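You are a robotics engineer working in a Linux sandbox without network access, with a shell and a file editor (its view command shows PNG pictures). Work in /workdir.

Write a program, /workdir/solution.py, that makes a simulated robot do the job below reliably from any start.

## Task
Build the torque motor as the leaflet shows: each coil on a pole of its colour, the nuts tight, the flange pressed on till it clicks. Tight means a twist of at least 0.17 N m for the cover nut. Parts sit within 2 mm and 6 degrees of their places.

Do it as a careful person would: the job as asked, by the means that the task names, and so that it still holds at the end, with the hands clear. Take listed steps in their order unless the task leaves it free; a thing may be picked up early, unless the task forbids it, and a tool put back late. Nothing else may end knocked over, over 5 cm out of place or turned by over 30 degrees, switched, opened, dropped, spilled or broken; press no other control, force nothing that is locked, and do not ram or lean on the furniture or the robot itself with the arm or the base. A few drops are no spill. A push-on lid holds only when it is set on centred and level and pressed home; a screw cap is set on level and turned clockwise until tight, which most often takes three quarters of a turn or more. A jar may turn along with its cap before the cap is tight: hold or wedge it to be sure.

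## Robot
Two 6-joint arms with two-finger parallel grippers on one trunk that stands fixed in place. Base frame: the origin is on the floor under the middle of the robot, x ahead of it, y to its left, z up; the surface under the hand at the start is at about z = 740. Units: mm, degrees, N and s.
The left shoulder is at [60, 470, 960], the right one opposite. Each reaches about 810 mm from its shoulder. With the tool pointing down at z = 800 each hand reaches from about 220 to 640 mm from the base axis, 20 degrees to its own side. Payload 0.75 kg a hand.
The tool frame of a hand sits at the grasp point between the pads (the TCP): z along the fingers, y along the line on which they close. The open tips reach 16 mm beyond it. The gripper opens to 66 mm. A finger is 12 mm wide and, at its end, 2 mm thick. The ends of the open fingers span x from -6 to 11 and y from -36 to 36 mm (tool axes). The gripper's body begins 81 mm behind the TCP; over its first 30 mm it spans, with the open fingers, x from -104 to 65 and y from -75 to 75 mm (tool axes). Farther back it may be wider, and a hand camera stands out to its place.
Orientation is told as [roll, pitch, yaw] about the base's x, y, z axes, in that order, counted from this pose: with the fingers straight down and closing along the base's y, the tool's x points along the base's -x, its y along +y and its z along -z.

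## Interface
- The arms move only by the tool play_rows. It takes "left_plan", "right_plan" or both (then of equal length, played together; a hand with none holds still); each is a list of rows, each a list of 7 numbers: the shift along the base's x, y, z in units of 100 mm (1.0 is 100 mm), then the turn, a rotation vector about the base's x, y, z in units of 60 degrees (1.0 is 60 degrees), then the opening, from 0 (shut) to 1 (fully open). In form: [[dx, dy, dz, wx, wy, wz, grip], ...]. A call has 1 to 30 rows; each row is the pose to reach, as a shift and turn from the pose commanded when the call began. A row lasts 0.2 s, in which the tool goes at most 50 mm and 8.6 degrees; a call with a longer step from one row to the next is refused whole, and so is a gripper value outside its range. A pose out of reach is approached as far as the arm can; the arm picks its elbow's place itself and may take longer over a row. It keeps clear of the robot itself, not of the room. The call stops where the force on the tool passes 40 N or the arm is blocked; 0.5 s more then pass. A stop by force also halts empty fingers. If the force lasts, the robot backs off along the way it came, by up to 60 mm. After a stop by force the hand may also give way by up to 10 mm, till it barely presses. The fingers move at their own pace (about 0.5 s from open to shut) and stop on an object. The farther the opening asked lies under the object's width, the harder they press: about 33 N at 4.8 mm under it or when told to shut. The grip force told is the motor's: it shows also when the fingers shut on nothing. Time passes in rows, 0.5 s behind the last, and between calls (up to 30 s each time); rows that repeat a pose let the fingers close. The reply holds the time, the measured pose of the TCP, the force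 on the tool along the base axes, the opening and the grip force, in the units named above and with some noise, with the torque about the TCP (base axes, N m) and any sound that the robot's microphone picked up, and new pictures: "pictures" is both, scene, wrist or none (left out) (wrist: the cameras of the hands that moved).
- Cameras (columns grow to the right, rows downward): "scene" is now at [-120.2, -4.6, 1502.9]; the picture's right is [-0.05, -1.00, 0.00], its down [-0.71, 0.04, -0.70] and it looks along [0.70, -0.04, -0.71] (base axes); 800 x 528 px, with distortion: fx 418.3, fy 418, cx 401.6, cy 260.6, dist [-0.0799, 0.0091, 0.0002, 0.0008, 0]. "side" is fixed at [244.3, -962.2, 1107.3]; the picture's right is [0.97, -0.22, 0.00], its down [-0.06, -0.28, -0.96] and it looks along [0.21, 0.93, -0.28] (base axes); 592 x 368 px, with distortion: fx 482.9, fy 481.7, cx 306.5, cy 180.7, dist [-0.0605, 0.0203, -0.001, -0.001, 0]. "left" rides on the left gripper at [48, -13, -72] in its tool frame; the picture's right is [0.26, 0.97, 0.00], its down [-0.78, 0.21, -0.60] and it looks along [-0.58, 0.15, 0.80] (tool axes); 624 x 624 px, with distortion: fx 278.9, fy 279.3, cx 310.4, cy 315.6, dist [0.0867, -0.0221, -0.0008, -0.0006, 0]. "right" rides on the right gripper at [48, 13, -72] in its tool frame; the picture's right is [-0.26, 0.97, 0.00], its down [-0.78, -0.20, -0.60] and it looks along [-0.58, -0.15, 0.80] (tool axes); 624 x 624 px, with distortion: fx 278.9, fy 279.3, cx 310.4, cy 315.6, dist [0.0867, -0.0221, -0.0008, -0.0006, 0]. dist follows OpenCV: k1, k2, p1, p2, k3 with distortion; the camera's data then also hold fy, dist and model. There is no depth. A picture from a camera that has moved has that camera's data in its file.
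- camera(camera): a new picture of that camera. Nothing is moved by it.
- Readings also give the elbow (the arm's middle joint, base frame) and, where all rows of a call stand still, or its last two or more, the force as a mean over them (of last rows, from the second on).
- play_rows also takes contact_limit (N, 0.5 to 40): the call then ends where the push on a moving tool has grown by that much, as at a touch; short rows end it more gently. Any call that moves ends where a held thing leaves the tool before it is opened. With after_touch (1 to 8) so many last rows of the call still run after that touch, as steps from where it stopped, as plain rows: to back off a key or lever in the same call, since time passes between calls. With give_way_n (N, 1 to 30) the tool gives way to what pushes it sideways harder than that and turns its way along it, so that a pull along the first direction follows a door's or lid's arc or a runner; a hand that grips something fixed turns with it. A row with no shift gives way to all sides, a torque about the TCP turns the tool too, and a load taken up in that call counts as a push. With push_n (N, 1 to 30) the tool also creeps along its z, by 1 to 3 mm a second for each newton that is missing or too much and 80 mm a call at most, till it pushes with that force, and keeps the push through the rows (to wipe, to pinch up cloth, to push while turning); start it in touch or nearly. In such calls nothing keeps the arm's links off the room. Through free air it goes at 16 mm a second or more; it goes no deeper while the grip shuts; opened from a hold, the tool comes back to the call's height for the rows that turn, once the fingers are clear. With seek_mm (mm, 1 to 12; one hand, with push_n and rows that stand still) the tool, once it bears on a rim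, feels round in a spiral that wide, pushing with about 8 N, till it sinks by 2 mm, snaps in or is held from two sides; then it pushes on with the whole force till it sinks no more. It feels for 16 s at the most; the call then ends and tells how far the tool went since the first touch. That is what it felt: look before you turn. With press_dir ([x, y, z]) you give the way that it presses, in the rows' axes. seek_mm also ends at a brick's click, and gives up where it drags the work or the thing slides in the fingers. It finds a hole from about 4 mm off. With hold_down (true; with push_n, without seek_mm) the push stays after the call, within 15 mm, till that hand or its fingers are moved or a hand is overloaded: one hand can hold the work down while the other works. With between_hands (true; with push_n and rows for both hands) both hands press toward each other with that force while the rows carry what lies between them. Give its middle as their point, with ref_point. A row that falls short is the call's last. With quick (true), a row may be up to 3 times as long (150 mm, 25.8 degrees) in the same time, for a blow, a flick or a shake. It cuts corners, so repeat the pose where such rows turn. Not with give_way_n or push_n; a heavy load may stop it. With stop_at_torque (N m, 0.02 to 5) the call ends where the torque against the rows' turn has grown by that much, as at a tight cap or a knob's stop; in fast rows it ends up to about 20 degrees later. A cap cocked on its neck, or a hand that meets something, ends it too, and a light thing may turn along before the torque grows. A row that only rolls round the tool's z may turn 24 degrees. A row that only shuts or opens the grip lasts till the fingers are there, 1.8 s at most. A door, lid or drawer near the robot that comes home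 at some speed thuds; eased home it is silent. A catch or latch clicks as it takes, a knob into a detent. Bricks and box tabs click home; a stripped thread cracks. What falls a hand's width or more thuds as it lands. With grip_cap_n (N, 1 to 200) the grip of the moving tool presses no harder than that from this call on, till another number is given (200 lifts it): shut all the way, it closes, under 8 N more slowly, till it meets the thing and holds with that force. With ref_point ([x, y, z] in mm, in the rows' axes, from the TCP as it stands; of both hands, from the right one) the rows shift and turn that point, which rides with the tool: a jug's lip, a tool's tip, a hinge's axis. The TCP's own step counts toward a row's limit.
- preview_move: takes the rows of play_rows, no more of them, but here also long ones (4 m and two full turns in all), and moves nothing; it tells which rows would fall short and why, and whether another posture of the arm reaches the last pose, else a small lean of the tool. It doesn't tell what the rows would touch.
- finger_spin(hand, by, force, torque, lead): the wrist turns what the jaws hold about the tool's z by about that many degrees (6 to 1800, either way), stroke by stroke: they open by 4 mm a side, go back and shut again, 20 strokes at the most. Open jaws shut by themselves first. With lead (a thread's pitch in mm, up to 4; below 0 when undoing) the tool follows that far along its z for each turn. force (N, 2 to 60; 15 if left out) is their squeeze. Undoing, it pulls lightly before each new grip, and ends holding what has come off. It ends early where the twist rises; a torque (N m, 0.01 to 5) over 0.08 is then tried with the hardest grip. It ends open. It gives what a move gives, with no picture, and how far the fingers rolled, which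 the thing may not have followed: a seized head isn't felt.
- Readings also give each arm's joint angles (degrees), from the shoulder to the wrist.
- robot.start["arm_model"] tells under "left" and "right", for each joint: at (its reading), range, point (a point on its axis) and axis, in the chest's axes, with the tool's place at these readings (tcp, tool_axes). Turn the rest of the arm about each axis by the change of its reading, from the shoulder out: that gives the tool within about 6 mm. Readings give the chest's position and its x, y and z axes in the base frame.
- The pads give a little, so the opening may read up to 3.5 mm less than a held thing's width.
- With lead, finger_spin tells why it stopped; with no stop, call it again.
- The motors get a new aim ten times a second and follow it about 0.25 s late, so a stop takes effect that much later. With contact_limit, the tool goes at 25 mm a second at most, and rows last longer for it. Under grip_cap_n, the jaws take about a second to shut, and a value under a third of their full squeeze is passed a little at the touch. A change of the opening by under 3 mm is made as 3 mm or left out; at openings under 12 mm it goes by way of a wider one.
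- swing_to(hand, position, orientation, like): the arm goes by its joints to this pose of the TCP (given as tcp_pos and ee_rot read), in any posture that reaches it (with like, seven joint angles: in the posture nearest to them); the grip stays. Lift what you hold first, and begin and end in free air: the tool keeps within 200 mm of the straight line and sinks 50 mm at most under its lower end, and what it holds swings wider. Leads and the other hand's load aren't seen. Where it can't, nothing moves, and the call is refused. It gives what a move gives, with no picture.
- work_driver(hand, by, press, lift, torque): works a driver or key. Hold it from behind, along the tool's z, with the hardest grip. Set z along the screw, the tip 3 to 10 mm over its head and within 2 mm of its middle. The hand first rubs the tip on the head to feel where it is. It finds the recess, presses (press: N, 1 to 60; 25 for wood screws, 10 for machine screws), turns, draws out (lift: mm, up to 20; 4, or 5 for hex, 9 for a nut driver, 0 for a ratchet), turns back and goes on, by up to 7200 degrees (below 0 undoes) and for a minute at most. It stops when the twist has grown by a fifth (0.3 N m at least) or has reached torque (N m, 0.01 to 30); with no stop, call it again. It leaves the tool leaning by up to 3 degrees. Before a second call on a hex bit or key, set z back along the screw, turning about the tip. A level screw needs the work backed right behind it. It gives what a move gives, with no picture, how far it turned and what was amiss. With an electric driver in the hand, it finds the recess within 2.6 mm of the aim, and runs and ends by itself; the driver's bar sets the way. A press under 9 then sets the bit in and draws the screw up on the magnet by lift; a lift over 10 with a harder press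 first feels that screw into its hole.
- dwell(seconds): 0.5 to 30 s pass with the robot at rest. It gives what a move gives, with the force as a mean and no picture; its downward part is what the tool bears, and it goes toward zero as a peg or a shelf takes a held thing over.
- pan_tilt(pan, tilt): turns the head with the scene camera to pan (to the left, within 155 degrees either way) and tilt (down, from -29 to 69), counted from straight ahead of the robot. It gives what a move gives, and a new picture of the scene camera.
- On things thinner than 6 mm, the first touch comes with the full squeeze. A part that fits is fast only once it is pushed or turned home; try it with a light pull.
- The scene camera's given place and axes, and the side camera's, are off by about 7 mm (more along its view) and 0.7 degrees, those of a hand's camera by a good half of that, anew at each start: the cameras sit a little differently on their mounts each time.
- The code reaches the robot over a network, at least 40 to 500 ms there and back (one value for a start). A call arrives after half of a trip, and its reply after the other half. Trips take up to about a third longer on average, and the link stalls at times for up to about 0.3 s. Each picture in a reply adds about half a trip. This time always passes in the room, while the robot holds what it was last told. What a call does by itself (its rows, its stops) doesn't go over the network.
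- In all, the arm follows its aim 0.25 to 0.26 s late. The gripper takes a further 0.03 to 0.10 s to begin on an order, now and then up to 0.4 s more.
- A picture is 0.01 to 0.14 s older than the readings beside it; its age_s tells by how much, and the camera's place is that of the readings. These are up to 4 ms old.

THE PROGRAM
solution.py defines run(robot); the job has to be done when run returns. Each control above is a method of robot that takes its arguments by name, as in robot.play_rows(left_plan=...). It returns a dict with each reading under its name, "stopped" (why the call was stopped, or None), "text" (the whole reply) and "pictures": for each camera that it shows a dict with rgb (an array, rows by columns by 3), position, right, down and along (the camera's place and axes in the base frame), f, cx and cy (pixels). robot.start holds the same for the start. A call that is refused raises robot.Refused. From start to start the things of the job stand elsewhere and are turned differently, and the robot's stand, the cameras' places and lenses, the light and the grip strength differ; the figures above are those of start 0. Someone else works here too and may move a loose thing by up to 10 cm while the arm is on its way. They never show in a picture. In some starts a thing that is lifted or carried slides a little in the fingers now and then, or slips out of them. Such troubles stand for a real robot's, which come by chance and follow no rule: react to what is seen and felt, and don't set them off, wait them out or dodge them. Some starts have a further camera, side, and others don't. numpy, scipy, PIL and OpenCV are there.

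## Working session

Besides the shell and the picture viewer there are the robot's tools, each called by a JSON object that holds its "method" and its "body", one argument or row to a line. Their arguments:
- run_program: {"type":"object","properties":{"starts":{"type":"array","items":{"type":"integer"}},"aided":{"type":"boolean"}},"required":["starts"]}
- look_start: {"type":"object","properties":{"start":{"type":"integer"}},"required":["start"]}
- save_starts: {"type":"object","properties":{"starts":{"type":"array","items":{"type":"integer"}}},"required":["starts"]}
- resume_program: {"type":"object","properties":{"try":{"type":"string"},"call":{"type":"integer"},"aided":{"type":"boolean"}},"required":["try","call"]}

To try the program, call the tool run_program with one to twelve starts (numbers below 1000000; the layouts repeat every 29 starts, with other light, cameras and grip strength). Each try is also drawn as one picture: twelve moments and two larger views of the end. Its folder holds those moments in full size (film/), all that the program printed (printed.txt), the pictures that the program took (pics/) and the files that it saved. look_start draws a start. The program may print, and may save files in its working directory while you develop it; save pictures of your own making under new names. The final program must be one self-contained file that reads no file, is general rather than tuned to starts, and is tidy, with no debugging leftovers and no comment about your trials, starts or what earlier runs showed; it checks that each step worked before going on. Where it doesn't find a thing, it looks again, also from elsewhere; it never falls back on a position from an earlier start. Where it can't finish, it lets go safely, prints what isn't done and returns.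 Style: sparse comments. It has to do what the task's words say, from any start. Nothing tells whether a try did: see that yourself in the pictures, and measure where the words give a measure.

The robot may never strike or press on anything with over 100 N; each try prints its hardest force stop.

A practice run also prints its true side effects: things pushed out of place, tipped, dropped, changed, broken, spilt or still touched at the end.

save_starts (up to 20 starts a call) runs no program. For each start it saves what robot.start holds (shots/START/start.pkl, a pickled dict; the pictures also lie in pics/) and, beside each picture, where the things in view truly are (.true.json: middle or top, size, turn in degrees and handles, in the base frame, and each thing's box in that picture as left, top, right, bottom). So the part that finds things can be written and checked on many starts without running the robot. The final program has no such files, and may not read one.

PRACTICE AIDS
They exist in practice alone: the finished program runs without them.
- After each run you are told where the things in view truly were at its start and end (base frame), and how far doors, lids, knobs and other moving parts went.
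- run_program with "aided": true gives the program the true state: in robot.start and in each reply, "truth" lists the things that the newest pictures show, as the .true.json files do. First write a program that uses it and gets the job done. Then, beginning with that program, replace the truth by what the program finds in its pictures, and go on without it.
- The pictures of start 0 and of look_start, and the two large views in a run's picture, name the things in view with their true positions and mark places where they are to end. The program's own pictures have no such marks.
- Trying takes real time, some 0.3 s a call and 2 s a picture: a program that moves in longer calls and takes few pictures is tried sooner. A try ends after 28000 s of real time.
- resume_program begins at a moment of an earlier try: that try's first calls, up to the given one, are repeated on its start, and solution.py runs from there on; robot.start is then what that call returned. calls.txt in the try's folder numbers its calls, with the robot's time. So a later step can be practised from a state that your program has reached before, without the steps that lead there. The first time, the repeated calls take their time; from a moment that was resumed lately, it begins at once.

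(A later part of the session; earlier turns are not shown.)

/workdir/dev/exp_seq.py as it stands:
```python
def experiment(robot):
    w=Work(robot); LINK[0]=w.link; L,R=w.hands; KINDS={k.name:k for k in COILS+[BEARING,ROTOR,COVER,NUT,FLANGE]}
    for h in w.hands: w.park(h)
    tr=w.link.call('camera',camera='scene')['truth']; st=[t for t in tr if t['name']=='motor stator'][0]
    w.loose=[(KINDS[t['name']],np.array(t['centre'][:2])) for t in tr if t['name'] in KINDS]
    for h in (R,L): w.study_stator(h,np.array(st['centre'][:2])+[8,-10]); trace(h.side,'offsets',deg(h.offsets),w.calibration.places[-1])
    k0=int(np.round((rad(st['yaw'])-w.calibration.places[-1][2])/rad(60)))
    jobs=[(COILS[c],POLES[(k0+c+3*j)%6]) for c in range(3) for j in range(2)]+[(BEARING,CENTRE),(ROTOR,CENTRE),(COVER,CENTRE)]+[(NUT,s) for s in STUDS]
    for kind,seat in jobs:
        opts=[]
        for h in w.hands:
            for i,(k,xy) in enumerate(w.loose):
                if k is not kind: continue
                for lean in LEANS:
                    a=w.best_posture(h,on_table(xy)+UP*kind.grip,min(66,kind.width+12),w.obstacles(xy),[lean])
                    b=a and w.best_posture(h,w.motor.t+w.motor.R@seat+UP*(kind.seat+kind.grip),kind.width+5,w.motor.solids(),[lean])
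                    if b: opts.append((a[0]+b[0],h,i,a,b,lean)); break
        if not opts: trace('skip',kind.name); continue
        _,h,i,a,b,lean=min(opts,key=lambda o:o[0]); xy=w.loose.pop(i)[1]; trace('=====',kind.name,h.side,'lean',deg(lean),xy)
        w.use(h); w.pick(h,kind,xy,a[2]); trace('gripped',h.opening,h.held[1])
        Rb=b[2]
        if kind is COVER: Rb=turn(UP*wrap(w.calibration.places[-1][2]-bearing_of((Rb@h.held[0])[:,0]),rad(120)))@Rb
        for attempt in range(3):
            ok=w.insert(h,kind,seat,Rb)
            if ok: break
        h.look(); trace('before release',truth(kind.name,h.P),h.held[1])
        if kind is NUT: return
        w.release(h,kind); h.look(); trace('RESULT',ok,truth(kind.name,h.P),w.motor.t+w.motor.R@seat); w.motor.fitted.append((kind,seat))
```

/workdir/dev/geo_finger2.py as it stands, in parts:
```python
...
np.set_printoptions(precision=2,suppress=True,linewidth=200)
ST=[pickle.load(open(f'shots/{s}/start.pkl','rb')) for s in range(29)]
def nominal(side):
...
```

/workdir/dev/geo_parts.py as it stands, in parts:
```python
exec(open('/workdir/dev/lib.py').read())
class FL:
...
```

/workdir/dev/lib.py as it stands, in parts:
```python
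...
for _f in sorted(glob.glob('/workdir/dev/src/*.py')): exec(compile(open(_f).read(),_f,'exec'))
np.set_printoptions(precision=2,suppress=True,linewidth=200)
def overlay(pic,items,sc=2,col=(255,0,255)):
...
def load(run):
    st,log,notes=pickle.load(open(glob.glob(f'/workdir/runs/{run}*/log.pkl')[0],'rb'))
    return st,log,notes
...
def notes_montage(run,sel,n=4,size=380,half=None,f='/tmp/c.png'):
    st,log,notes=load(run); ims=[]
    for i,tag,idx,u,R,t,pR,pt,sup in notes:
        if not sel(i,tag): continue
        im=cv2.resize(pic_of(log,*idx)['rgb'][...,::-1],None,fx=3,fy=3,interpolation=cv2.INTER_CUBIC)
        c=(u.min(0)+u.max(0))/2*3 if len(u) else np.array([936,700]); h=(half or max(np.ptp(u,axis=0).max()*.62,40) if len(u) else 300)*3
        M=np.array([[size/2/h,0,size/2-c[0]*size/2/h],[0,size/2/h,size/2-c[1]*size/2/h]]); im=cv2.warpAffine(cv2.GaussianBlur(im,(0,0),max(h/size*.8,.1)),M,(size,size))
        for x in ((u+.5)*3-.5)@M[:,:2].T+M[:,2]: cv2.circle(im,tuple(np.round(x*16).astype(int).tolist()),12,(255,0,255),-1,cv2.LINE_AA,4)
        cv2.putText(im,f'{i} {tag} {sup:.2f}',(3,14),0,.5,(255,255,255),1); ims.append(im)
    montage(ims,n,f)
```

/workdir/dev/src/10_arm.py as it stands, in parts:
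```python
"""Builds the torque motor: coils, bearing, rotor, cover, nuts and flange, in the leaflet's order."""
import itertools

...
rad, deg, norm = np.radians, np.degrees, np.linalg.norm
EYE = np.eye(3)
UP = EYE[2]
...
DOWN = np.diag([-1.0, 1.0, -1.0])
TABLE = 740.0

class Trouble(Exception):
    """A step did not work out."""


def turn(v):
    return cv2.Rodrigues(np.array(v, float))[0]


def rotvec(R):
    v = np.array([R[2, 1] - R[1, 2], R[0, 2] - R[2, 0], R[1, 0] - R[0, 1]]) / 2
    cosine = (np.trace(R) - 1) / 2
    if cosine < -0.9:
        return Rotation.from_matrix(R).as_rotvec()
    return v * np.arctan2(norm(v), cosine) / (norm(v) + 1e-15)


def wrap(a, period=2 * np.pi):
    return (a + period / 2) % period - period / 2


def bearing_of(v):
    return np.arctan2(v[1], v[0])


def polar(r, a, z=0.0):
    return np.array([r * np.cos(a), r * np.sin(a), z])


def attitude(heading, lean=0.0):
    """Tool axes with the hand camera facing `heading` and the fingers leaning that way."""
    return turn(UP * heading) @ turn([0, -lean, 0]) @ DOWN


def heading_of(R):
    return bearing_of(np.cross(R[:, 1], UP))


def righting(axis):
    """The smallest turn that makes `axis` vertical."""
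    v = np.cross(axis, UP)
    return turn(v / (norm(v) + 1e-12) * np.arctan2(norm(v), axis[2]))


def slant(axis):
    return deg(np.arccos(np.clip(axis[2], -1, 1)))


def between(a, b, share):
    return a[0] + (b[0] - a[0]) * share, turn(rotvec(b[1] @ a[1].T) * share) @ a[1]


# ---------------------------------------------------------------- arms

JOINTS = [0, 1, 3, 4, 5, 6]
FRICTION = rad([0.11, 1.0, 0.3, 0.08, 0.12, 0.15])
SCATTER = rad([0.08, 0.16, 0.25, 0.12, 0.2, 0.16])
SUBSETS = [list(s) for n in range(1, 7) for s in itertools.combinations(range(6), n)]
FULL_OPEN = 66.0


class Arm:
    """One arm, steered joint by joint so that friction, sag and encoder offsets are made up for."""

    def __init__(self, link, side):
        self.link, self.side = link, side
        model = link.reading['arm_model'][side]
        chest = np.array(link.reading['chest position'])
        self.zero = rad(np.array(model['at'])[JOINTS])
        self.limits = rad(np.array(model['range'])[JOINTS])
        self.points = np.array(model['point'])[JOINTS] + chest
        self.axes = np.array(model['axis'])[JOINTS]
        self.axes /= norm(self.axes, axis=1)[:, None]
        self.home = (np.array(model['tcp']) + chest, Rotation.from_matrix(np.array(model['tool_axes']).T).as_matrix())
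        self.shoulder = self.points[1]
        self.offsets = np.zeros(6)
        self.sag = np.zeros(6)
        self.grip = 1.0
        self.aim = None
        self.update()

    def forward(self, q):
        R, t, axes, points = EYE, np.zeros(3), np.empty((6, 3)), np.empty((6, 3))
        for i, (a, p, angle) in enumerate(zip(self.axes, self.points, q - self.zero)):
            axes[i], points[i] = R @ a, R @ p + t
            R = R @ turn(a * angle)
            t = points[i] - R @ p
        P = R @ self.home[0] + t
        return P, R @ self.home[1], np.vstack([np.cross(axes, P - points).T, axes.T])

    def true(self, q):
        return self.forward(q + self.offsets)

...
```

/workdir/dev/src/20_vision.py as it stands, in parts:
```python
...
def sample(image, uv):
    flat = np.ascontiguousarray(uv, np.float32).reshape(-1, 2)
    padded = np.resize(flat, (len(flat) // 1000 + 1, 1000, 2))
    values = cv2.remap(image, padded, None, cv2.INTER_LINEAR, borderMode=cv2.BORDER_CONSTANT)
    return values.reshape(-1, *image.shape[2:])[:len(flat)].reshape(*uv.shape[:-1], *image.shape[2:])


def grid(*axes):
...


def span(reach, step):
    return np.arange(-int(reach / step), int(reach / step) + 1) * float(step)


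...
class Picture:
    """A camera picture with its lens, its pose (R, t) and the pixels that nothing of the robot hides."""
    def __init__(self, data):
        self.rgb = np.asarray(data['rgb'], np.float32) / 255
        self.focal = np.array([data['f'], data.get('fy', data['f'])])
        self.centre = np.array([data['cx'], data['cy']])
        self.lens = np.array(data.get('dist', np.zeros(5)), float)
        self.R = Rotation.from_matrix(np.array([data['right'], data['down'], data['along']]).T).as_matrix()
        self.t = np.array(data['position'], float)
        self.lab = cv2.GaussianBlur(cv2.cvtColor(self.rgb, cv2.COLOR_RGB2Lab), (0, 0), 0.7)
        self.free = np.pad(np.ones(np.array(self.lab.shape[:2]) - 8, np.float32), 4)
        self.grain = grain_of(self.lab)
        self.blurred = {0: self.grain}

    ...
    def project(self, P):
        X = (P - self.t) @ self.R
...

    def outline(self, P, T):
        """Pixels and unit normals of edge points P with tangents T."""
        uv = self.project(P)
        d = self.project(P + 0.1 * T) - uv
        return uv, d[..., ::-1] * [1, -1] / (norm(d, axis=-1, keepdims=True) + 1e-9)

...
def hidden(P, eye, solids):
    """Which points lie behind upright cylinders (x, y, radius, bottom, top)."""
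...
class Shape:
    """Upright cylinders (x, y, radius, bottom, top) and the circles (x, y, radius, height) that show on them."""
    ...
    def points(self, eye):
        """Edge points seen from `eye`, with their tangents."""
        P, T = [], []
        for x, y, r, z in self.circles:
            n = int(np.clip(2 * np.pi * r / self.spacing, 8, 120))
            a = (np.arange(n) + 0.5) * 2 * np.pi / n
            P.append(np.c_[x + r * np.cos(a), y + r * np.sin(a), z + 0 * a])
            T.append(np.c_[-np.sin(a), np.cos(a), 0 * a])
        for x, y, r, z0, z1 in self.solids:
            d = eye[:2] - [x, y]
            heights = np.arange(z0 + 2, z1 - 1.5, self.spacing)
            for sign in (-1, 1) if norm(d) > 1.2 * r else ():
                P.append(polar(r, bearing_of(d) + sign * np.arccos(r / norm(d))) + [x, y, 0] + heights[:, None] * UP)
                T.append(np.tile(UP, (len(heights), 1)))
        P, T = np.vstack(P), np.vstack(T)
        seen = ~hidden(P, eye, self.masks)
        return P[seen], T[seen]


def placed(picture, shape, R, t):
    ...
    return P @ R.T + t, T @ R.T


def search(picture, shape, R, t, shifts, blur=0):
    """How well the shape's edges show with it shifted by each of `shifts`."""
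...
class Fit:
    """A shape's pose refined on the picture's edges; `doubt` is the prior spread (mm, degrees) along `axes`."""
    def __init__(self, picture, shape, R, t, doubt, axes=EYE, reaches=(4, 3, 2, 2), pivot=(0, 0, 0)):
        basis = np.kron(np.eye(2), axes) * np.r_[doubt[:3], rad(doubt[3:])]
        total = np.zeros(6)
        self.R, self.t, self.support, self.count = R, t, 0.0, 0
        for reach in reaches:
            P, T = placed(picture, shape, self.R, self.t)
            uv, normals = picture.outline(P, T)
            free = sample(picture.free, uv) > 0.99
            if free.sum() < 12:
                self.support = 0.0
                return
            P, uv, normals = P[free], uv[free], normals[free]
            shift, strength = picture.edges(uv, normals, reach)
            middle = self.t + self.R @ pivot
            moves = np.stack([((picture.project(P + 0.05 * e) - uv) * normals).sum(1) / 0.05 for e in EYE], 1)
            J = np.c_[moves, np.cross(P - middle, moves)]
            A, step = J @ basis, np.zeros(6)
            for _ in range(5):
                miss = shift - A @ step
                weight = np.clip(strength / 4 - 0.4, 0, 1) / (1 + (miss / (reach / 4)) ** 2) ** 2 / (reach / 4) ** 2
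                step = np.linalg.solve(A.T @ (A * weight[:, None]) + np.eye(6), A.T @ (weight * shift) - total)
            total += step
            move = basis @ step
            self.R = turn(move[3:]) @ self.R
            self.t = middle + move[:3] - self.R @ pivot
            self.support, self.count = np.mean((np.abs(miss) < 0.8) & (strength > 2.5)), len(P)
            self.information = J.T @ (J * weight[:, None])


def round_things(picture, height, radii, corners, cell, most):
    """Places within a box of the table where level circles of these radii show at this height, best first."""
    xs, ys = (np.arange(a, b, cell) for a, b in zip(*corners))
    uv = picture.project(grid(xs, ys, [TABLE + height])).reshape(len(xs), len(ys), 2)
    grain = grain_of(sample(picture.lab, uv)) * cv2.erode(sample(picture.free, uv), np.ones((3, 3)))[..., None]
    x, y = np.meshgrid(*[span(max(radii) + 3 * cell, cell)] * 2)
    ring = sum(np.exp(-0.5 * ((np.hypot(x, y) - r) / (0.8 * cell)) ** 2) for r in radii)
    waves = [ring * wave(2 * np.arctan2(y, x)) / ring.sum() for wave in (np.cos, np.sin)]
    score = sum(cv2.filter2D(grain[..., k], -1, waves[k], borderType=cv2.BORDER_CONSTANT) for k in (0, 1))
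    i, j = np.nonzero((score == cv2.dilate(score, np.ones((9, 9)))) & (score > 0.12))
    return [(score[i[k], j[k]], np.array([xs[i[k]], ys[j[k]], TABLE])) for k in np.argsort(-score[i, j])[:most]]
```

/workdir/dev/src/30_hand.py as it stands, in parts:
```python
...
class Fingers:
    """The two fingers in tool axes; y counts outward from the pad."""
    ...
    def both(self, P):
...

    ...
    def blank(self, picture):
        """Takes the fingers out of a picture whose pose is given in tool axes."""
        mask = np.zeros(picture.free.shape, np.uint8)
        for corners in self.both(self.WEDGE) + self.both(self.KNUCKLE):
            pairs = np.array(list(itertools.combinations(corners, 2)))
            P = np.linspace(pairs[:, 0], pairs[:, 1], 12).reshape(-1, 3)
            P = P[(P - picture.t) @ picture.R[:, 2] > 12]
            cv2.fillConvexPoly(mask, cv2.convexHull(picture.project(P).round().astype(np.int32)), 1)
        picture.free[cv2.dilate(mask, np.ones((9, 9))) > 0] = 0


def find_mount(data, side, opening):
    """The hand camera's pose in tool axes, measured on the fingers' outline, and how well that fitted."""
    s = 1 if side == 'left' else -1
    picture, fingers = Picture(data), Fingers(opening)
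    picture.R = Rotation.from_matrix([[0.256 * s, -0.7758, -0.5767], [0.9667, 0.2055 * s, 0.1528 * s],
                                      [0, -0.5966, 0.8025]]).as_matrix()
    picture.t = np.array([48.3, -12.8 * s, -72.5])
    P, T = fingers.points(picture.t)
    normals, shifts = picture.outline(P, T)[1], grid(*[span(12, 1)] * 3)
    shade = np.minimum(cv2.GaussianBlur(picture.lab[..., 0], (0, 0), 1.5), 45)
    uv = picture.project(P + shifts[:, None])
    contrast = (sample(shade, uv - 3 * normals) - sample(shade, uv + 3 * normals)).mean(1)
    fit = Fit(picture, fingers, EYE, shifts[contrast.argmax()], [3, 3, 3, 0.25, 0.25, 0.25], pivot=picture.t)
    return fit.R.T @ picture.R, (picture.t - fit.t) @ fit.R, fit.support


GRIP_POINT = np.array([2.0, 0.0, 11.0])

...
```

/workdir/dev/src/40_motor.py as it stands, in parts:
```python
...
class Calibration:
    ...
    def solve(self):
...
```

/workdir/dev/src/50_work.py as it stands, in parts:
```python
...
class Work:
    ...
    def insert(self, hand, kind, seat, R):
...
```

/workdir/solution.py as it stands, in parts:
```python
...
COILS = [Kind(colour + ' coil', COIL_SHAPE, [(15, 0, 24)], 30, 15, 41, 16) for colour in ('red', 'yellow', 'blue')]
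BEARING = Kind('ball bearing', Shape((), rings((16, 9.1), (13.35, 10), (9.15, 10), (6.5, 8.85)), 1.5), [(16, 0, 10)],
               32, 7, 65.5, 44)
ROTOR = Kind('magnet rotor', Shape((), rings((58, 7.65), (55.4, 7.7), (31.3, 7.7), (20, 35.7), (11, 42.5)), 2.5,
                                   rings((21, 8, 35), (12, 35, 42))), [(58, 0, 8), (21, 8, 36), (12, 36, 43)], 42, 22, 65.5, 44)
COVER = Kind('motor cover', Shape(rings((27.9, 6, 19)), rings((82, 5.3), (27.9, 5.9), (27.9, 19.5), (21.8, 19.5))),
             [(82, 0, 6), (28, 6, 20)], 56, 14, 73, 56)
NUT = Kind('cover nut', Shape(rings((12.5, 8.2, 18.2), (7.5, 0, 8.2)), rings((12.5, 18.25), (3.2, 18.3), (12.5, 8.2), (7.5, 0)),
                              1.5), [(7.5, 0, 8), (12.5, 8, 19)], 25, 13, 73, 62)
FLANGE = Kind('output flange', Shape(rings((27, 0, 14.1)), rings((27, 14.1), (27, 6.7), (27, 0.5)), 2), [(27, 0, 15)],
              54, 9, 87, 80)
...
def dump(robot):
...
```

```bash
cd /workdir; cp -r dev/src dev/src_v1; python - <<'E'
p='dev/src/10_arm.py'; s=open(p).read()
s=s.replace('''class Trouble(Exception):
    """A step did not work out."""
''','''class Trouble(Exception):
    """A step did not work out."""


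class Stopped(Trouble):
    """A move ended before its last row."""
''')
a=s.index('# ---------------------------------------------------------------- arms')
s=s[:a]+'''# ---------------------------------------------------------------- arms

JOINTS = [0, 1, 3, 4, 5, 6]
FRICTION = rad([0.12, 0.6, 0.35, 0.09, 0.14, 0.15])
FRICTION_PER_MM = rad([0, 0.001, 0, 0, 0, 0])
SAG_PER_MM = rad([0, 0.0027, 0.0012, 0, 0.0013, 0])
YIELD_PER_NMM = rad(1e-3 / np.array([2.0, 2.3, 5.0, 0.6, 2.0, 0.3]))
SCATTER = rad([0.08, 0.16, 0.25, 0.12, 0.2, 0.16])
SUBSETS = [list(s) for n in range(1, 7) for s in itertools.combinations(range(6), n)]
SHOULDER = np.eye(6)[1]
FULL_OPEN = 66.0
FOREHAND = 200.0
MOST_STRETCH = 597.0


class Link:
    """The robot with its newest readings."""

    def __init__(self, robot):
        self.robot, self.reading, self.arms = robot, dict(robot.start), []
        self.clicks = 0

    def call(self, name, **arguments):
        try:
            reply = getattr(self.robot, name)(**arguments)
        except self.robot.Refused as refusal:
            raise Trouble(f'{name} was refused: {refusal}')
        self.reading.update(reply)
        self.clicks += 'click' in reply['text'].lower()
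        for arm in self.arms:
            arm.update()
        return reply


class Arm:
    """One arm, steered joint by joint so that friction, sag and encoder offsets are made up for."""

    def __init__(self, link, side):
        self.link, self.side = link, side
        model = link.reading['arm_model'][side]
        chest = np.array(link.reading['chest position'])
        self.zero = rad(np.array(model['at'])[JOINTS])
        self.limits = rad(np.array(model['range'])[JOINTS])
        self.points = np.array(model['point'])[JOINTS] + chest
        self.axes = np.array(model['axis'])[JOINTS]
        self.axes /= norm(self.axes, axis=1)[:, None]
        self.home = (np.array(model['tcp']) + chest, Rotation.from_matrix(np.array(model['tool_axes']).T).as_matrix())
        self.shoulder = self.points[1]
        self.offsets = np.zeros(6)
        self.sag = np.zeros(6)
        self.load = 0.0
        self.grip = 1.0
        self.aim = None
        self.update()

    def forward(self, q):
        R, t, axes, points = EYE, np.zeros(3), np.empty((6, 3)), np.empty((6, 3))
        for i, (a, p, angle) in enumerate(zip(self.axes, self.points, q - self.zero)):
            axes[i], points[i] = R @ a, R @ p + t
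            R = R @ turn(a * angle)
            t = points[i] - R @ p
        P = R @ self.home[0] + t
        return P, R @ self.home[1], np.vstack([np.cross(axes, P - points).T, axes.T])

    def true(self, q):
        return self.forward(q + self.offsets)

    def inverse(self, P, R, q=None):
        """Joint readings at which the tool is truly at (P, R), or None."""
        if q is None:
            waist = self.outward(P - FOREHAND * R[:, 2])
            q = np.array([waist, 0.4, 1.4, 0, 1.2, wrap(waist - heading_of(R))])
        weights = np.array([1, 1, 1, 1e4, 1e4, 1e4])
        for n in range(30):
            p, r, J = self.true(q)
            e = np.r_[P - p, rotvec(R @ r.T)]
            if norm(e[:3]) < 0.02 and norm(e[3:]) < (1e-4 if n < 15 else 0.03):
                inside = (q > self.limits[:, 0] + rad([3, 3, 10, 3, 3, 3])) & (q < self.limits[:, 1] - rad(3))
                return q if inside.all() else None
            d = np.linalg.solve(J.T @ (J * weights[:, None]) + 30 * np.eye(6), J.T @ (e * weights))
            q = q + d / max(1.0, np.abs(d).max() / 0.4)
        return None

    def update(self):
        r, side = self.link.reading, self.side
        told = rad(np.array(r[side + '_joint angles'])[JOINTS])
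        P, R, J = self.forward(told)
        seen = Rotation.from_euler('xyz', r[side + '_ee_rot'], degrees=True).as_matrix() @ DOWN
        e = np.r_[(r[side + '_tcp_pos'] - P) / 100, rotvec(seen @ R.T), np.zeros(6)]
        self.q = told + np.linalg.lstsq(np.vstack([J[:3] / 100, J[3:], np.eye(6)]), e, rcond=None)[0]
        self.P, self.R, self.J = self.true(self.q)
        self.opening = r[side + '_opening']
        self.torque = np.array(r[side + '_ft_torque'])

    def outward(self, P):
        return bearing_of(P[:2] - self.shoulder[:2])

    def stretch(self, P, R):
        return norm(P - FOREHAND * R[:, 2] - self.shoulder)

    def raised(self, P, R, floor):
        """The point P lifted to the height `floor` and drawn in as far as the arm's length needs."""
        wrist = np.r_[P[:2], max(P[2], floor)] - FOREHAND * R[:, 2] - self.shoulder
        wrist[:2] *= min(1.0, np.sqrt(MOST_STRETCH ** 2 - wrist[2] ** 2) / norm(wrist[:2]))
        return wrist + FOREHAND * R[:, 2] + self.shoulder

    def order(self, q, way=0.0, push=0.0):
        """The pose to ask for, so that joints turning the given ways come to q and press down with `push`."""
        lever = -self.forward(q)[2][2]
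        lead = way * (FRICTION + FRICTION_PER_MM * lever)
        return self.forward(q + lead - self.sag + lever * (YIELD_PER_NMM * (push - self.load) - SAG_PER_MM))[:2]

    def resync(self):
        """Gives an absolute aim, as the aim is not known at the start or after a stop."""
        P, R = self.order(self.q)
        angles = Rotation.from_matrix(R @ DOWN).as_euler('xyz', degrees=True)
        self.link.call('swing_to', hand=self.side, position=P.tolist(), orientation=angles.tolist(),
                       like=np.insert(deg(self.q), 2, 0.0).tolist())
        self.aim = P, R

    def play(self, aims, opening=None, pictures='none', **options):
        """Sets the opening, then plays the poses as rows."""
        if self.aim is None:
            self.resync()
        steps, last = [self.aim] if opening is not None or not aims else [], self.aim
        if opening is not None:
            self.grip = float(np.clip(opening / FULL_OPEN, 0, 1))
        for aim in aims:
            n = int(max(norm(aim[0] - last[0]) / 44, deg(norm(rotvec(aim[1] @ last[1].T))) / 8.2)) + 1
            steps += [between(last, aim, (k + 1) / n) for k in range(n)]
            last = aim
        for i in range(0, len(steps), 30):
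            (P0, R0), part = self.aim, steps[i:i + 30]
            rows = [[*np.round(np.r_[(P - P0) / 100, deg(rotvec(R @ R0.T)) / 60], 7).tolist(), self.grip] for P, R in part]
            stopped = self.link.call('play_rows', **{self.side + '_plan': rows}, pictures=pictures, **options)['stopped']
            self.aim = None if stopped else part[-1]
            if stopped:
                raise Stopped(stopped)

    def follow(self, path, learn=True, **options):
        """Runs through joint targets, each joint aimed ahead by its friction."""
        start, last, aims = self.q, self.q, []
        for q in path:
            way = np.where(np.abs(q - last) > rad(0.02), np.sign(q - last), 0)
            aims.append(self.order(q, way))
            last = q
        self.play(aims, **options)
        if learn and np.abs(self.q - last).max() < rad(3):
            miss = np.clip(self.q - last, -rad(0.6), rad(0.6))
            self.sag += miss * np.where((way == 0) | (np.abs(self.q - start) < rad(0.04)), 0.08, 0.15)

    def line(self, waypoints, speed):
        """Joint targets along straight lines through true poses, `speed` mm a row."""
        path, q, last = [], self.q, (self.P, self.R)
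        for pose in waypoints:
            n = int(max(norm(pose[0] - last[0]) / speed, deg(norm(rotvec(pose[1] @ last[1].T))) / 7.6)) + 1
            for k in range(n):
                q = self.inverse(*between(last, pose, (k + 1) / n), q)
                if q is None:
                    raise Trouble(f'the {self.side} arm cannot reach {np.round(pose[0])}')
                path.append(q)
            last = pose
        return path

    def eased(self, path):
        before = path[-2] if len(path) > 1 else self.q
        long = norm(self.true(path[-1])[0] - self.true(before)[0]) > 12
        return path[:-1] + [0.75 * path[-1] + 0.25 * before] * int(long) + path[-1:]

    def go(self, *waypoints, speed=25.0, **options):
        self.follow(self.eased(self.line(waypoints, speed)), **options)

    def lift(self, height, speed=10.0, **options):
        self.go((self.raised(self.P, self.R, self.P[2] + height), self.R), speed=speed, **options)

    def travel(self, P, R, floor, **options):
        """Goes up to the height `floor`, over to (P, R) joint by joint, and down."""
        path = self.line([(self.raised(self.P, self.R, floor), self.R)], 25) if self.P[2] < floor - 8 else []
        first, end = path[-1] if path else self.q, self.inverse(P, R)
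        above = self.inverse(self.raised(P, R, floor), R, end)
        if end is None or above is None:
            raise Trouble(f'the {self.side} arm cannot reach {np.round(P)}')
        n = int(max(np.abs(above - first).max() / rad(7), norm(self.true(above)[0] - self.true(first)[0]) / 36)) + 1
        for q in np.linspace(first, above, n + 1)[1:]:
            p, r, _ = self.true(q)
            higher = self.inverse(self.raised(p, r, floor), r, q) if p[2] < floor - 8 else q
            path.append(q if higher is None else higher)
        if P[2] < floor:
            path += list(np.linspace(above, end, int((floor - P[2]) / 18) + 2)[1:])
        self.follow(self.eased(path), **options)

    def settle(self, P, R, tip, side=0.5, height=1.5, tilt=0.8, spin=3.0, tries=12, along=UP):
        """Nudges as few joints as needed until the tool point `tip` is where it is in the pose (P, R)."""
        weights = np.diag(1 / np.array([side, side, height, rad(tilt), rad(tilt), rad(spin)]))
        weights[:2, 2] = -along[:2] / along[2] / side
        for attempt in range(tries + 1):
            lever = self.R @ tip
            e = weights @ np.r_[P + R @ tip - self.P - lever, rotvec(R @ self.R.T)]
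            off = max(norm(e[:2]), abs(e[2]), norm(e[3:5]), abs(e[5]))
            if off < max(1, 2 * attempt / tries) or attempt == tries:
                return off
            J = weights @ np.vstack([self.J[:3] + np.cross(self.J[3:].T, lever).T, self.J[3:]])
            options = []
            for s in SUBSETS:
                d = np.linalg.solve(J[:, s].T @ J[:, s] + 200 * np.eye(len(s)), J[:, s].T @ e)
                risk = np.minimum((J[:, s] ** 2).sum(0) * SCATTER[s] ** 2, 2.0).sum()
                options.append((norm(e - J[:, s] @ d) ** 2 + 0.15 * risk, s, d))
            _, s, d = min(options, key=lambda o: o[0])
            self.follow([self.q + d @ np.eye(6)[s]])
'''
open(p,'w').write(s)

p='dev/src/20_vision.py'; s=open(p).read()
s=s.replace('''        self.rgb = np.asarray(data['rgb'], np.float32) / 255
''','')
s=s.replace('''cv2.cvtColor(self.rgb, cv2.COLOR_RGB2Lab)''','''cv2.cvtColor(np.asarray(data['rgb'], np.float32) / 255, cv2.COLOR_RGB2Lab)''')
s=s.replace('''    def outline(self, P, T):''','''    def blank(self, P):
        """Takes the outline of these points out of what may be looked at."""
        mask = np.zeros(self.free.shape, np.uint8)
        pixels = self.project(P[(P - self.t) @ self.R[:, 2] > 12]).round().astype(np.int32)
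        cv2.fillConvexPoly(mask, cv2.convexHull(pixels), 1)
        self.free[cv2.dilate(mask, np.ones((9, 9))) > 0] = 0

    def colour(self, P):
        """The name of the colour that most of these points have."""
        uv = self.project(P)
        lab = sample(self.lab, uv)[sample(self.free, uv) > 0.99]
        if len(lab) < 4:
            return None
        light, a, b = np.median(lab, 0)
        if np.hypot(a, b) < 16:
            return 'dark' if light < 55 else 'pale'
        return ['green', 'blue', 'red', 'orange', 'yellow', 'green'][np.digitize(deg(np.arctan2(b, a)), [-140, -30, 53, 80, 116])]

    def outline(self, P, T):''')
s=s.replace('''def span(reach, step):''','''def circle(r, z, n=24):
    a = (np.arange(n) + 0.5) * 2 * np.pi / n
    return np.c_[r * np.cos(a), r * np.sin(a), np.full(n, z)]


def span(reach, step):''')
s=s.replace('''            n = int(np.clip(2 * np.pi * r / self.spacing, 8, 120))
            a = (np.arange(n) + 0.5) * 2 * np.pi / n
            P.append(np.c_[x + r * np.cos(a), y + r * np.sin(a), z + 0 * a])
            T.append(np.c_[-np.sin(a), np.cos(a), 0 * a])
''','''            rim = circle(1, 0, int(np.clip(2 * np.pi * r / self.spacing, 8, 120)))
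            P.append(r * rim + [x, y, z])
            T.append(np.cross(UP, rim))
''')
s=s.replace('''            self.support, self.count = np.mean((np.abs(miss) < 0.8) & (strength > 2.5)), len(P)
''','''            self.support, self.count = np.mean((np.abs(miss) < 0.8) & (strength > 2.5)), len(P)
            self.in_view = free.mean()
''').replace("self.R, self.t, self.support, self.count = R, t, 0.0, 0","self.R, self.t, self.support, self.count, self.in_view = R, t, 0.0, 0, 0.0")
s=s.replace('''def round_things(picture, height, radii, corners, cell, most):
    """Places within a box of the table where level circles of these radii show at this height, best first."""
    xs, ys = (np.arange(a, b, cell) for a, b in zip(*corners))''','''def round_things(picture, height, radii, middle, reach, cell, most):
    """Places on the table around `middle` where level circles of these radii show at this height, best first."""
    xs, ys = (x + span(reach, cell) for x in middle[:2])''').replace('''(score > 0.12))
    return [(score[i[k], j[k]], np.array([xs[i[k]], ys[j[k]], TABLE])) for k in np.argsort(-score[i, j])[:most]]''','''(score > 0.3))
    return [np.array([xs[i[k]], ys[j[k]], TABLE]) for k in np.argsort(-score[i, j])[:most]]''')
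open(p,'w').write(s)

p='dev/src/30_hand.py'; s=open(p).read()
a=s.index("        mask = np.zeros(picture.free.shape"); b=s.index("def find_mount")
s=s[:a]+'''        for corners in self.both(self.WEDGE) + self.both(self.KNUCKLE):
            pairs = np.array(list(itertools.combinations(corners, 2)))
            picture.blank(np.linspace(pairs[:, 0], pairs[:, 1], 12).reshape(-1, 3))

    def hull(self):
        """Points on the fingers and on the gripper's body."""
        edges = [np.linspace(self.WEDGE[a], self.WEDGE[b], 12) for a, b in ((0, 5), (1, 4), (2, 6), (3, 7))]
        faces = [(edges[a] + edges[b]) / 2 for a, b in ((0, 1), (2, 3))]
        body = [(x, y, -81) for x in (-30, 0, 30) for y in np.linspace(-75, 75, 9)]
        body += [(x, y, -81) for x in (-104, -70, 48, 65) for y in (-22, 0, 22)]
        return np.vstack(self.both(np.vstack(edges + faces)) + [body])


'''+s[b:]
a=s.index("GRIP_POINT =")
s=s[:a]+'''GRIP_POINT = np.array([2.5, 0.0, 11.0])


def gripping(point, R):
    return point - R @ GRIP_POINT, R


def clearance(P, solids):
    """The least distance from points to upright cylinders."""
    x, y, r, z0, z1 = np.reshape(solids, (-1, 5)).T
    out, over = np.hypot(P[:, :1] - x, P[:, 1:2] - y) - r, P[:, 2:] - z1
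    return (np.hypot(np.maximum(out, 0), np.maximum(over, 0)) + np.minimum(np.maximum(out, over), 0)).min(initial=99)


class Hand(Arm):
    """An arm with its camera and the part that it holds, whose pose (R, t) is kept in tool axes."""

    def __init__(self, link, side):
        super().__init__(link, side)
        self.mount = self.kind = self.held = None
        self.measure_mount(link.reading['pictures'][side])

    def measure_mount(self, data):
        R, t, support = find_mount(data, self.side, self.opening)
        if self.mount is None or support > self.mount_support:
            self.mount, self.mount_support = (R, t), support

    def look(self):
        self.play([], pictures='wrist')
        picture = Picture(self.link.reading['pictures'][self.side])
        picture.R, picture.t = self.mount
        Fingers(self.opening).blank(picture)
        picture.R, picture.t = self.R @ self.mount[0], self.P + self.R @ self.mount[1]
        picture.hand, picture.q, picture.tool = self, self.q, (self.P, self.R)
        return picture

    def efforts(self, point, opening, solids, lean, headings, rise, back=np.inf):
        """For each heading, how awkward it is to grip at `point` and to lift by `rise`; inf where it can't be done."""
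        hull, costs = Fingers(opening).hull(), np.full(len(headings), np.inf)
        solids = np.array([s for s in solids if np.hypot(*(point[:2] - s[:2])) < 170 + s[2]])
        for i, heading in enumerate(headings):
            swing = abs(wrap(heading - self.outward(point)))
            if swing > rad(126):
                continue
            P, R = gripping(point, attitude(heading, lean))
            stretch = max(self.stretch(P, R), self.stretch(P + rise * UP, R))
            if 215 < stretch < MOST_STRETCH:
                body = hull @ R.T + P
                # The leaflet leans away from the line `back`.
                room = min(clearance(body, solids), (back + 0.45 * (body[:, 2] - TABLE) - body[:, 0]).min())
                if room > 0.5:
                    costs[i] = abs(deg(lean)) / 6 + max(0, stretch - 572) / 5 + 25 / min(room, 10) + swing
        return costs

    def reaches(self, point, R):
        q = self.inverse(*gripping(point, R))
        return q is not None and q[4] > rad(12)

    def foot(self):
        return self.P + self.R @ self.held[1]

    def carrying(self, point, R):
        """The pose near the attitude R in which the held part stands upright with its foot at `point`."""
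        R = righting(R @ self.held[0][:, 2]) @ R
        return point - R @ self.held[1], R

    def holds(self):
        return self.kind is not None and abs(self.opening - self.kind.width + 1) < 3.5

    def let_go(self):
        opening = FULL_OPEN if self.kind is None else self.kind.width + 5
        self.play([self.order(self.q)] if self.aim else [])
        self.kind, self.held, self.load = None, None, 0.0
        self.play([], opening)
'''
open(p,'w').write(s)
E
cat > dev/src/25_parts.py <<'E'


# ---------------------------------------------------------------- the parts

def rings(*sizes, at=(0, 0)):
    return [(at[0], at[1], *size) for size in sizes]


def on_table(xy):
    return np.array([xy[0], xy[1], TABLE])


POLES = [polar(46, k * np.pi / 3) for k in range(6)]
STUDS = [polar(70, np.pi / 2 + k * 2 * np.pi / 3) for k in range(3)]
CENTRE = np.zeros(3)


@dataclass(eq=False)
class Kind:
    """A kind of part. Heights count from its foot; `peg` and `seat` from the table."""
    name: str
    shape: Shape
    face: tuple     # height and radii of the circles seen from above
    tints: list     # radius, height and possible colours of rings on it
    body: list      # radius, bottom and top of the cylinders that it fills
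    width: float    # between the pads
    grip: float     # height at which it is gripped
    peg: float      # height of its foot where it meets what it slides onto
    seat: float     # height of its foot where the sliding ends
    weight: float = 0.3

    @property
    def radius(self):
        return max(r for r, _, _ in self.body)

    @property
    def height(self):
        return max(top for _, _, top in self.body)

    def solids(self, t, margin=0.0):
        return [(t[0], t[1], r + margin, t[2] + z0, t[2] + z1) for r, z0, z1 in self.body]


COIL_SHAPE = Shape(rings((14.6, 2, 22)), rings((15, 23.5), (8.15, 23.2), (15, 1.2)), 1.5)
COLOURS = {'red': ('red',), 'yellow': ('yellow', 'orange'), 'blue': ('blue',)}
COILS = [Kind(colour + ' coil', COIL_SHAPE, (23.5, (15, 8.15)), [(10.5, 23.5, shades), (13, 23.5, shades)], [(15, 0, 24)],
              width=30, grip=15, peg=41, seat=16) for colour, shades in COLOURS.items()]
BEARING = Kind('ball bearing', Shape((), rings((15.9, 9.1), (13.25, 10), (9.1, 10), (6.45, 8.85)), 1.5),
               (9.5, (15.9, 13.25, 9.1, 6.45)), [(11.2, 10, ('red', 'orange')), (4, 5, ('green', 'dark', 'pale'))], [(16, 0, 10)],
               width=32, grip=8, peg=65.5, seat=44)
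ROTOR = Kind('magnet rotor', Shape((), rings((58, 7.65), (55.4, 7.7), (31.3, 7.7), (20, 35.7), (11, 42.5)), 2.5,
                                   rings((21, 8, 35), (12, 35, 42))),
             (7.7, (58, 55.4, 31.3)), [(45, 7.7, ('dark', 'pale'))], [(58, 0, 8), (21, 8, 36), (12, 36, 43)],
             width=42, grip=22, peg=65.5, seat=44, weight=2.2)
COVER = Kind('motor cover', Shape(rings((27.9, 6, 19)), rings((82, 5.3), (27.9, 5.9), (27.9, 19.5), (21.8, 19.5))),
             (19.5, (27.9, 21.8)), [(25, 19.5, ('dark', 'pale'))], [(82, 0, 6), (28, 6, 20)],
             width=56, grip=14, peg=80, seat=56, weight=1.0)
BRASS = ('yellow', 'orange', 'pale')
NUT = Kind('cover nut', Shape(rings((11.8, 9.1, 18.6), (7.2, 0, 9.1)), rings((11.8, 18.6), (3.3, 18.6), (11.8, 9.1), (7.2, 0)), 1.5),
           (18.6, (11.8, 3.3)), [(6, 18.6, BRASS), (9.5, 18.6, BRASS)], [(7.5, 0, 9), (12, 9, 19)],
           width=25, grip=13, peg=73, seat=67)
FLANGE = Kind('output flange', Shape(rings((27, 0, 14.1)), rings((27, 14.1), (27, 6.7), (27, 0.5)), 2),
              (14.1, (27,)), [(r, 14.1, ('red', 'orange', 'yellow')) for r in (8, 24)], [(27, 0, 15)],
              width=54, grip=9, peg=86.5, seat=80, weight=0.8)
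COVER_HOLES = Shape((), [(*stud[:2], 3.45, 4.9) for stud in STUDS], 1.2, rings((28, 6, 20)))
NUT_TIGHT = 61.5


@dataclass(eq=False)
class Part:
    """A part that stands on the table; only the cover has a yaw."""
    kind: Kind
    t: np.ndarray
    yaw: float = 0.0


def locate(picture, kind, near, reach):
    shifts = grid(span(reach, 1), span(reach, 1), [-3, 0, 3] if reach > 5 else [0])
    scores = search(picture, kind.shape, EYE, on_table(near), shifts)
    return Fit(picture, kind.shape, EYE, on_table(near) + shifts[scores.argmax()], [2, 2, 3, 0.6, 0.6, 0.01])


def looks_like(picture, kind, fit, least):
    return fit.support > least and all(picture.colour(fit.t + circle(r, z) @ fit.R.T) in shades for r, z, shades in kind.tints)


def scan(picture, middle, reach):
    """The parts that a picture shows on the table around `middle`."""
    found, parts = [], []
    for kinds, most in ((COILS, 10), ([NUT], 8), ([BEARING], 3), ([FLANGE], 3), ([ROTOR], 2), ([COVER], 2)):
        for t in round_things(picture, *kinds[0].face, middle, reach, 1.5, most):
            fit = locate(picture, kinds[0], t, 3)
            if fit.in_view > 0.55:
                found += [(fit.support, Part(kind, on_table(fit.t))) for kind in kinds if looks_like(picture, kind, fit, 0.6)]
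    for _, part in sorted(found, key=lambda f: -f[0]):
        if not any(overlap(part, other) for other in parts):
            parts.append(part)
    return parts


def overlap(a, b):
    return norm(a.t - b.t) < 0.8 * (a.kind.radius + b.kind.radius)


def cover_yaw(picture, fit):
    """The turn about its axis that makes the cover's holes match the picture."""
    yaws = rad(np.arange(0, 120, 0.5))
    scores = [search(picture, COVER_HOLES, fit.R @ turn(UP * yaw), fit.t, np.zeros((1, 3)))[0] for yaw in yaws]
    return fit.R @ turn(UP * yaws[np.argmax(scores)])
E
sed -i 's/^import itertools$/import itertools\nfrom dataclasses import dataclass/' dev/src/10_arm.py
python - <<'E'
exec(open('/workdir/dev/src/10_arm.py').read())
import pickle,types
st=pickle.load(open('/workdir/shots/0/start.pkl','rb')); a=Arm(types.SimpleNamespace(reading=dict(st)),'left'); print(deg(a.limits).T)
for e in (3,6,10,14,20,26,32,40):
    q=a.q.copy(); q[2]=a.limits[2,0]+rad(e); P,R,_=a.forward(q); print(e,round(a.stretch(P,R),1))
E
```

```text
[[-175. -104.    2. -175. -105. -175.]
 [ 175.   70.  178.  175.  126.  175.]]
3 604.9
6 605.6
10 605.8
14 605.3
20 603.2
26 599.4
32 593.9
40 584.2
```

```bash
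cd /workdir; sed -i 's/rad(\[3, 3, 10, 3, 3, 3\])/rad([3, 3, 14, 3, 3, 3])/' dev/src/10_arm.py
cat > dev/src/40_motor.py <<'E'


# ---------------------------------------------------------------- the motor and the arms' calibration

def stator_body():
    body = rings((82, 0, 16), (9, 16, 44), (6, 44, 65.5))
    for pole in POLES:
        body += rings((8, 16, 41), at=pole)
    for stud in STUDS:
        body += rings((5.5, 16, 56), (3, 56, 73), at=stud)
    return body


def stator_outline():
    solids = rings((9, 16, 43.7), (6, 43.7, 64.9))
    circles = rings((81.8, 15.95), (81.8, 2), (9, 43.7), (6, 64.9))
    for pole in POLES:
        solids += rings((7.95, 16, 40.5), at=pole)
        circles += rings((19.55, 16), (7.95, 40.5), at=pole)
    for stud in STUDS:
        solids += rings((5.4, 16, 55.5), (3, 55.5, 72), at=stud)
        circles += rings((5.4, 55.5), (2, 73.1), at=stud)
    return solids, circles


class Calibration:
    """Finds each arm's encoder offsets, and the stator's places (x, y, yaw), from what the hand cameras saw."""

    def __init__(self, hands):
        self.hands, self.sightings, self.places = hands, [], []

    def add(self, picture, fit, of_stator):
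        spread = np.linalg.inv(fit.information + 1e-6 * np.eye(6)) * 4 + np.diag(np.r_[[0.7] * 3, rad([0.15] * 3)] ** 2)
        rows = list(range(6)) if of_stator else [2, 3, 4]
        weights = np.linalg.cholesky(np.linalg.inv(spread[np.ix_(rows, rows)])).T @ np.eye(6)[rows]
        P, R = picture.tool
        self.sightings.append((picture.hand, picture.q, R.T @ fit.R, (fit.t - P) @ R, weights,
                               len(self.places) - 1 if of_stator else None))

    def solve(self):
        for _ in range(3):
            x = np.concatenate([hand.offsets for hand in self.hands] + self.places)
            prior = np.r_[np.full(12, 1 / rad(1.6)), np.zeros(len(x) - 12)]
            A, b = [np.diag(prior + 1e-4)], [-prior * x]
            for hand, q, R_seen, t_seen, weights, index in self.sightings:
                P, R, J = hand.true(q)
                place = np.zeros(3) if index is None else self.places[index]
                tilt = righting((R @ R_seen)[:, 2]).T if index is None else R @ R_seen @ turn(-UP * place[2])
                miss = weights @ np.r_[P + R @ t_seen - on_table(place), rotvec(tilt)]
                D, first = np.zeros((6, len(x))), 6 * self.hands.index(hand)
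                D[:, first:first + 6] = np.vstack([J[:3] + np.cross(J[3:].T, R @ t_seen).T, J[3:]])
                if index is not None:
                    D[[0, 1, 5], 12 + 3 * index + np.arange(3)] = -1
                trust = 1 / np.sqrt(1 + miss @ miss / 30)
                A.append(trust * weights @ D)
                b.append(-trust * miss)
            x = x + np.linalg.lstsq(np.vstack(A), np.concatenate(b), rcond=None)[0]
            for k, hand in enumerate(self.hands):
                hand.offsets = x[6 * k:6 * k + 6]
            self.places = list(x[12:].reshape(-1, 3))
        for hand in self.hands:
            hand.update()


class Motor:
    """The stator, where it stands, and the parts that sit on it as (kind, foot in its own axes)."""

    def __init__(self, calibration):
        self.calibration, self.fitted = calibration, []
        self.votes = np.zeros((len(POLES), len(COLOURS)))

    @property
    def t(self):
        return on_table(self.calibration.places[-1])

    @property
    def yaw(self):
        return self.calibration.places[-1][2]

    def at(self, point):
        return self.t + turn(UP * self.yaw) @ point

    def solids(self):
        own = stator_body() + [solid for kind, foot in self.fitted for solid in kind.solids(foot)]
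        return [(*self.at([x, y, 0])[:2], r, TABLE + z0, TABLE + z1) for x, y, r, z0, z1 in own]

    def shape(self, masks=()):
        """The edges that show on the motor as far as it is built; the cover's plate is clear."""
        (solids, circles), masks = stator_outline(), rings((81.8, 0, 16)) + list(masks)
        for kind, foot in self.fitted:
            solids += [(*foot[:2], r, foot[2] + z0, foot[2] + z1) for _, _, r, z0, z1 in kind.shape.solids]
            circles += [(*foot[:2], r, foot[2] + z) for _, _, r, z in kind.shape.circles]
            masks += [(x, y, r - 0.6, z0, z1 - 1) for x, y, r, z0, z1 in kind.solids(foot) if r < 80]
        return Shape(solids, circles, 3, masks)

    def find(self, picture, near, reach, cell=1.5):
        """The best fit of the motor within `reach` of a place, at any turn; None if nothing is like it."""
        shape, shifts, fits = self.shape(), grid(span(6, 3), span(6, 3), [0]), []
        for t in round_things(picture, 16, (81.8,), near, reach + 90, cell, 3):
            base = Fit(picture, Shape((), rings((81.8, 16), (81.8, 2)), 3, rings((81.8, 0, 16))), EYE, t, [6, 6, 6, 2, 2, 0.01],
                       reaches=(6, 4, 3))
            guesses = []
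            for R in (base.R @ turn(UP * yaw) for yaw in rad(np.arange(0, 120, 4))):
                scores = search(picture, shape, R, base.t, shifts, blur=2)
                guesses.append((scores.max(), R, base.t + shifts[scores.argmax()]))
            fits += [Fit(picture, shape, R, t, [4, 4, 4, 2, 2, 2], reaches=(8, 6, 4, 3, 2, 2))
                     for _, R, t in sorted(guesses, key=lambda g: -g[0])[:5]]
        fit = max(fits, key=lambda fit: fit.support * fit.in_view, default=None)
        if fit is None or fit.support < 0.48:
            return None
        if self.calibration.places:
            fit.R = fit.R @ turn(UP * rad(120) * np.round(wrap(self.yaw - bearing_of(fit.R[:, 0])) / rad(120)))
        return fit

    def sight(self, picture, masks=()):
        """The motor's fit close to where it is known to be."""
        shape, R, t = self.shape(masks), turn(UP * self.yaw), self.t
        for shifts, blur in ((grid(span(6, 2), span(6, 2), span(4, 2)), 2), (grid(*[span(2, 1)] * 3), 0)):
            t = t + shifts[search(picture, shape, R, t, shifts, blur).argmax()]
        return Fit(picture, shape, R, t, [1.5, 1.5, 1.5, 0.5, 0.5, 0.7], reaches=(4, 3, 2, 2), pivot=UP * 40)

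    def note(self, picture, fit, moved=False):
        if moved or not self.calibration.places:
            self.calibration.places.append(np.r_[fit.t[:2], bearing_of(fit.R[:, 0])])
        self.calibration.add(picture, fit, True)
        self.calibration.solve()

    def read_colours(self, picture, fit):
        for votes, pole in zip(self.votes, POLES):
            P = pole + circle(16.5, 16.2)
            P = P[~hidden(P, (picture.t - fit.t) @ fit.R, self.shape().masks)]
            colour = picture.colour(fit.t + P @ fit.R.T)
            votes += [colour in shades for shades in COLOURS.values()]

    def free_seats(self, kind):
        if kind in COILS:
            seats = [pole for pole, votes in zip(POLES, self.votes) if COILS[votes.argmax()] is kind]
        else:
            seats = STUDS if kind is NUT else [CENTRE]
        return [seat for seat in seats if not any(k is kind and norm((foot - seat)[:2]) < 1 for k, foot in self.fitted)]
E
cat > dev/src/50_plan.py <<'E'


# ---------------------------------------------------------------- which hand does what, and how it leans

LEANS = rad([0, 8, 16, 22, 28, 34, 40, 45, 50])
HEADINGS = rad(np.arange(0, 360, 10))
HAND_OVER = 12.0


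@dataclass
class Move:
    """One hand takes a part with the attitude `take` and brings it with the attitude `give` to a seat or a spot."""
    cost: float
    hand: Hand
    part: Part
    take: np.ndarray
    give: np.ndarray
    seat: np.ndarray = None
    spot: np.ndarray = None


class Planner:
    """Finds the easiest way to bring a part of one kind to one of its seats."""

    def __init__(self, work, kind):
        self.work, self.kind, self.motor = work, kind, work.motor
        self.known = {}

    def costs(self, hand, lean, t, shift=0.0, but=None):
        """Per heading, the effort of gripping the part with its foot at t."""
        kind, key = self.kind, (hand.side, lean, *t, shift, but)
        if key not in self.known:
            on_motor = t[2] > TABLE
            solids = self.motor.solids() + [s for p in self.work.loose if p is not but for s in p.kind.solids(p.t, 2)]
            opening = min(kind.width + (5 if on_motor else 12), FULL_OPEN)
            rise = kind.peg - kind.seat + 8 if on_motor else kind.height + 25 - kind.grip
            back = np.inf if on_motor else max(t[0] + kind.radius + 15, self.motor.t[0] + 95 - 0.15 * abs(t - self.motor.t)[1])
            self.known[key] = hand.efforts(t + kind.grip * UP, opening, solids, lean, HEADINGS + shift, rise, back)
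        return self.known[key]

    def pair(self, hand, lean, part, t, yaw=None):
        """The cheapest move of a part to t, turned to `yaw` (in thirds of a turn) if that is given; or None."""
        shift = 0.0 if yaw is None else yaw - part.yaw
        total = self.costs(hand, lean, part.t, but=part)[:, None]
        if not np.isfinite(total).any():
            return None
        total = total + self.costs(hand, lean, t, shift, but=part if t[2] == TABLE else None)
        if yaw is not None:
            k = np.arange(len(HEADINGS))
            total = np.where((k[:, None] - k) % 12 == 0, total, np.inf)
        for index in np.argsort(total, axis=None)[:8]:
            i, j = np.unravel_index(index, total.shape)
            take, give = attitude(HEADINGS[i], lean), attitude(HEADINGS[j] + shift, lean)
            grip = self.kind.grip * UP
            if np.isfinite(total[i, j]) and hand.reaches(part.t + grip, take) and hand.reaches(t + grip, give):
                return Move(total[i, j] + (hand is not self.work.busy), hand, part, take, give)
        return None

    def direct(self, part, grips):
        moves = []
        for _, hand, lean, seat in grips:
            move = self.pair(hand, lean, part, self.motor.at(seat + self.kind.seat * UP),
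                             self.motor.yaw if self.kind is COVER else None)
            if move:
                move.seat = seat
                moves.append(move)
        return min(moves, key=lambda move: move.cost, default=None)

    def spots(self, part, hands):
        """Free places on the table, the roomiest and handiest first."""
        edge = self.work.table_edge
        others = [s for p in self.work.loose if p is not part for s in p.kind.solids(p.t)] + self.motor.solids()[:1]
        options = []
        for x, y in grid(*[np.arange(a, b, 12) for a, b in zip(edge.min(0), edge.max(0))]):
            t = on_table((x, y))
            room = clearance(t[None], others) - self.kind.radius
            if room > 14 and cv2.pointPolygonTest(edge, (x, y), True) > 0.7 * self.kind.radius:
                far = [norm((t - hand.shoulder)[:2]) for hand in hands]
                options.append((300 / min(room, 45) + sum(max(0, d - 520) / 12 + max(0, 330 - d) / 6 for d in far), t))
        return [t for _, t in sorted(options, key=lambda o: o[0])]

    def relay(self, part, grips):
        """The cheapest move of a part to a spot from where it can be brought to its seat."""
        takers, moves = sorted(grips, key=lambda g: g[0])[:4], []
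        for hand in self.work.hands:
            leans = [lean for lean in LEANS if np.isfinite(self.costs(hand, lean, part.t, but=part)).any()][:3]
            for t in self.spots(part, (hand, takers[0][1]))[:8] if leans else ():
                move = min(filter(None, (self.pair(hand, lean, part, t) for lean in leans)), key=lambda m: m.cost, default=None)
                after = move and self.direct(Part(part.kind, t, part.yaw + heading_of(move.give) - heading_of(move.take)), takers)
                if after:
                    move.spot, move.cost = t, 0.4 * move.cost + after.cost + HAND_OVER
                    moves.append(move)
        return min(moves, key=lambda move: move.cost, default=None)

    def best(self, parts, may_relay):
        kind = self.kind
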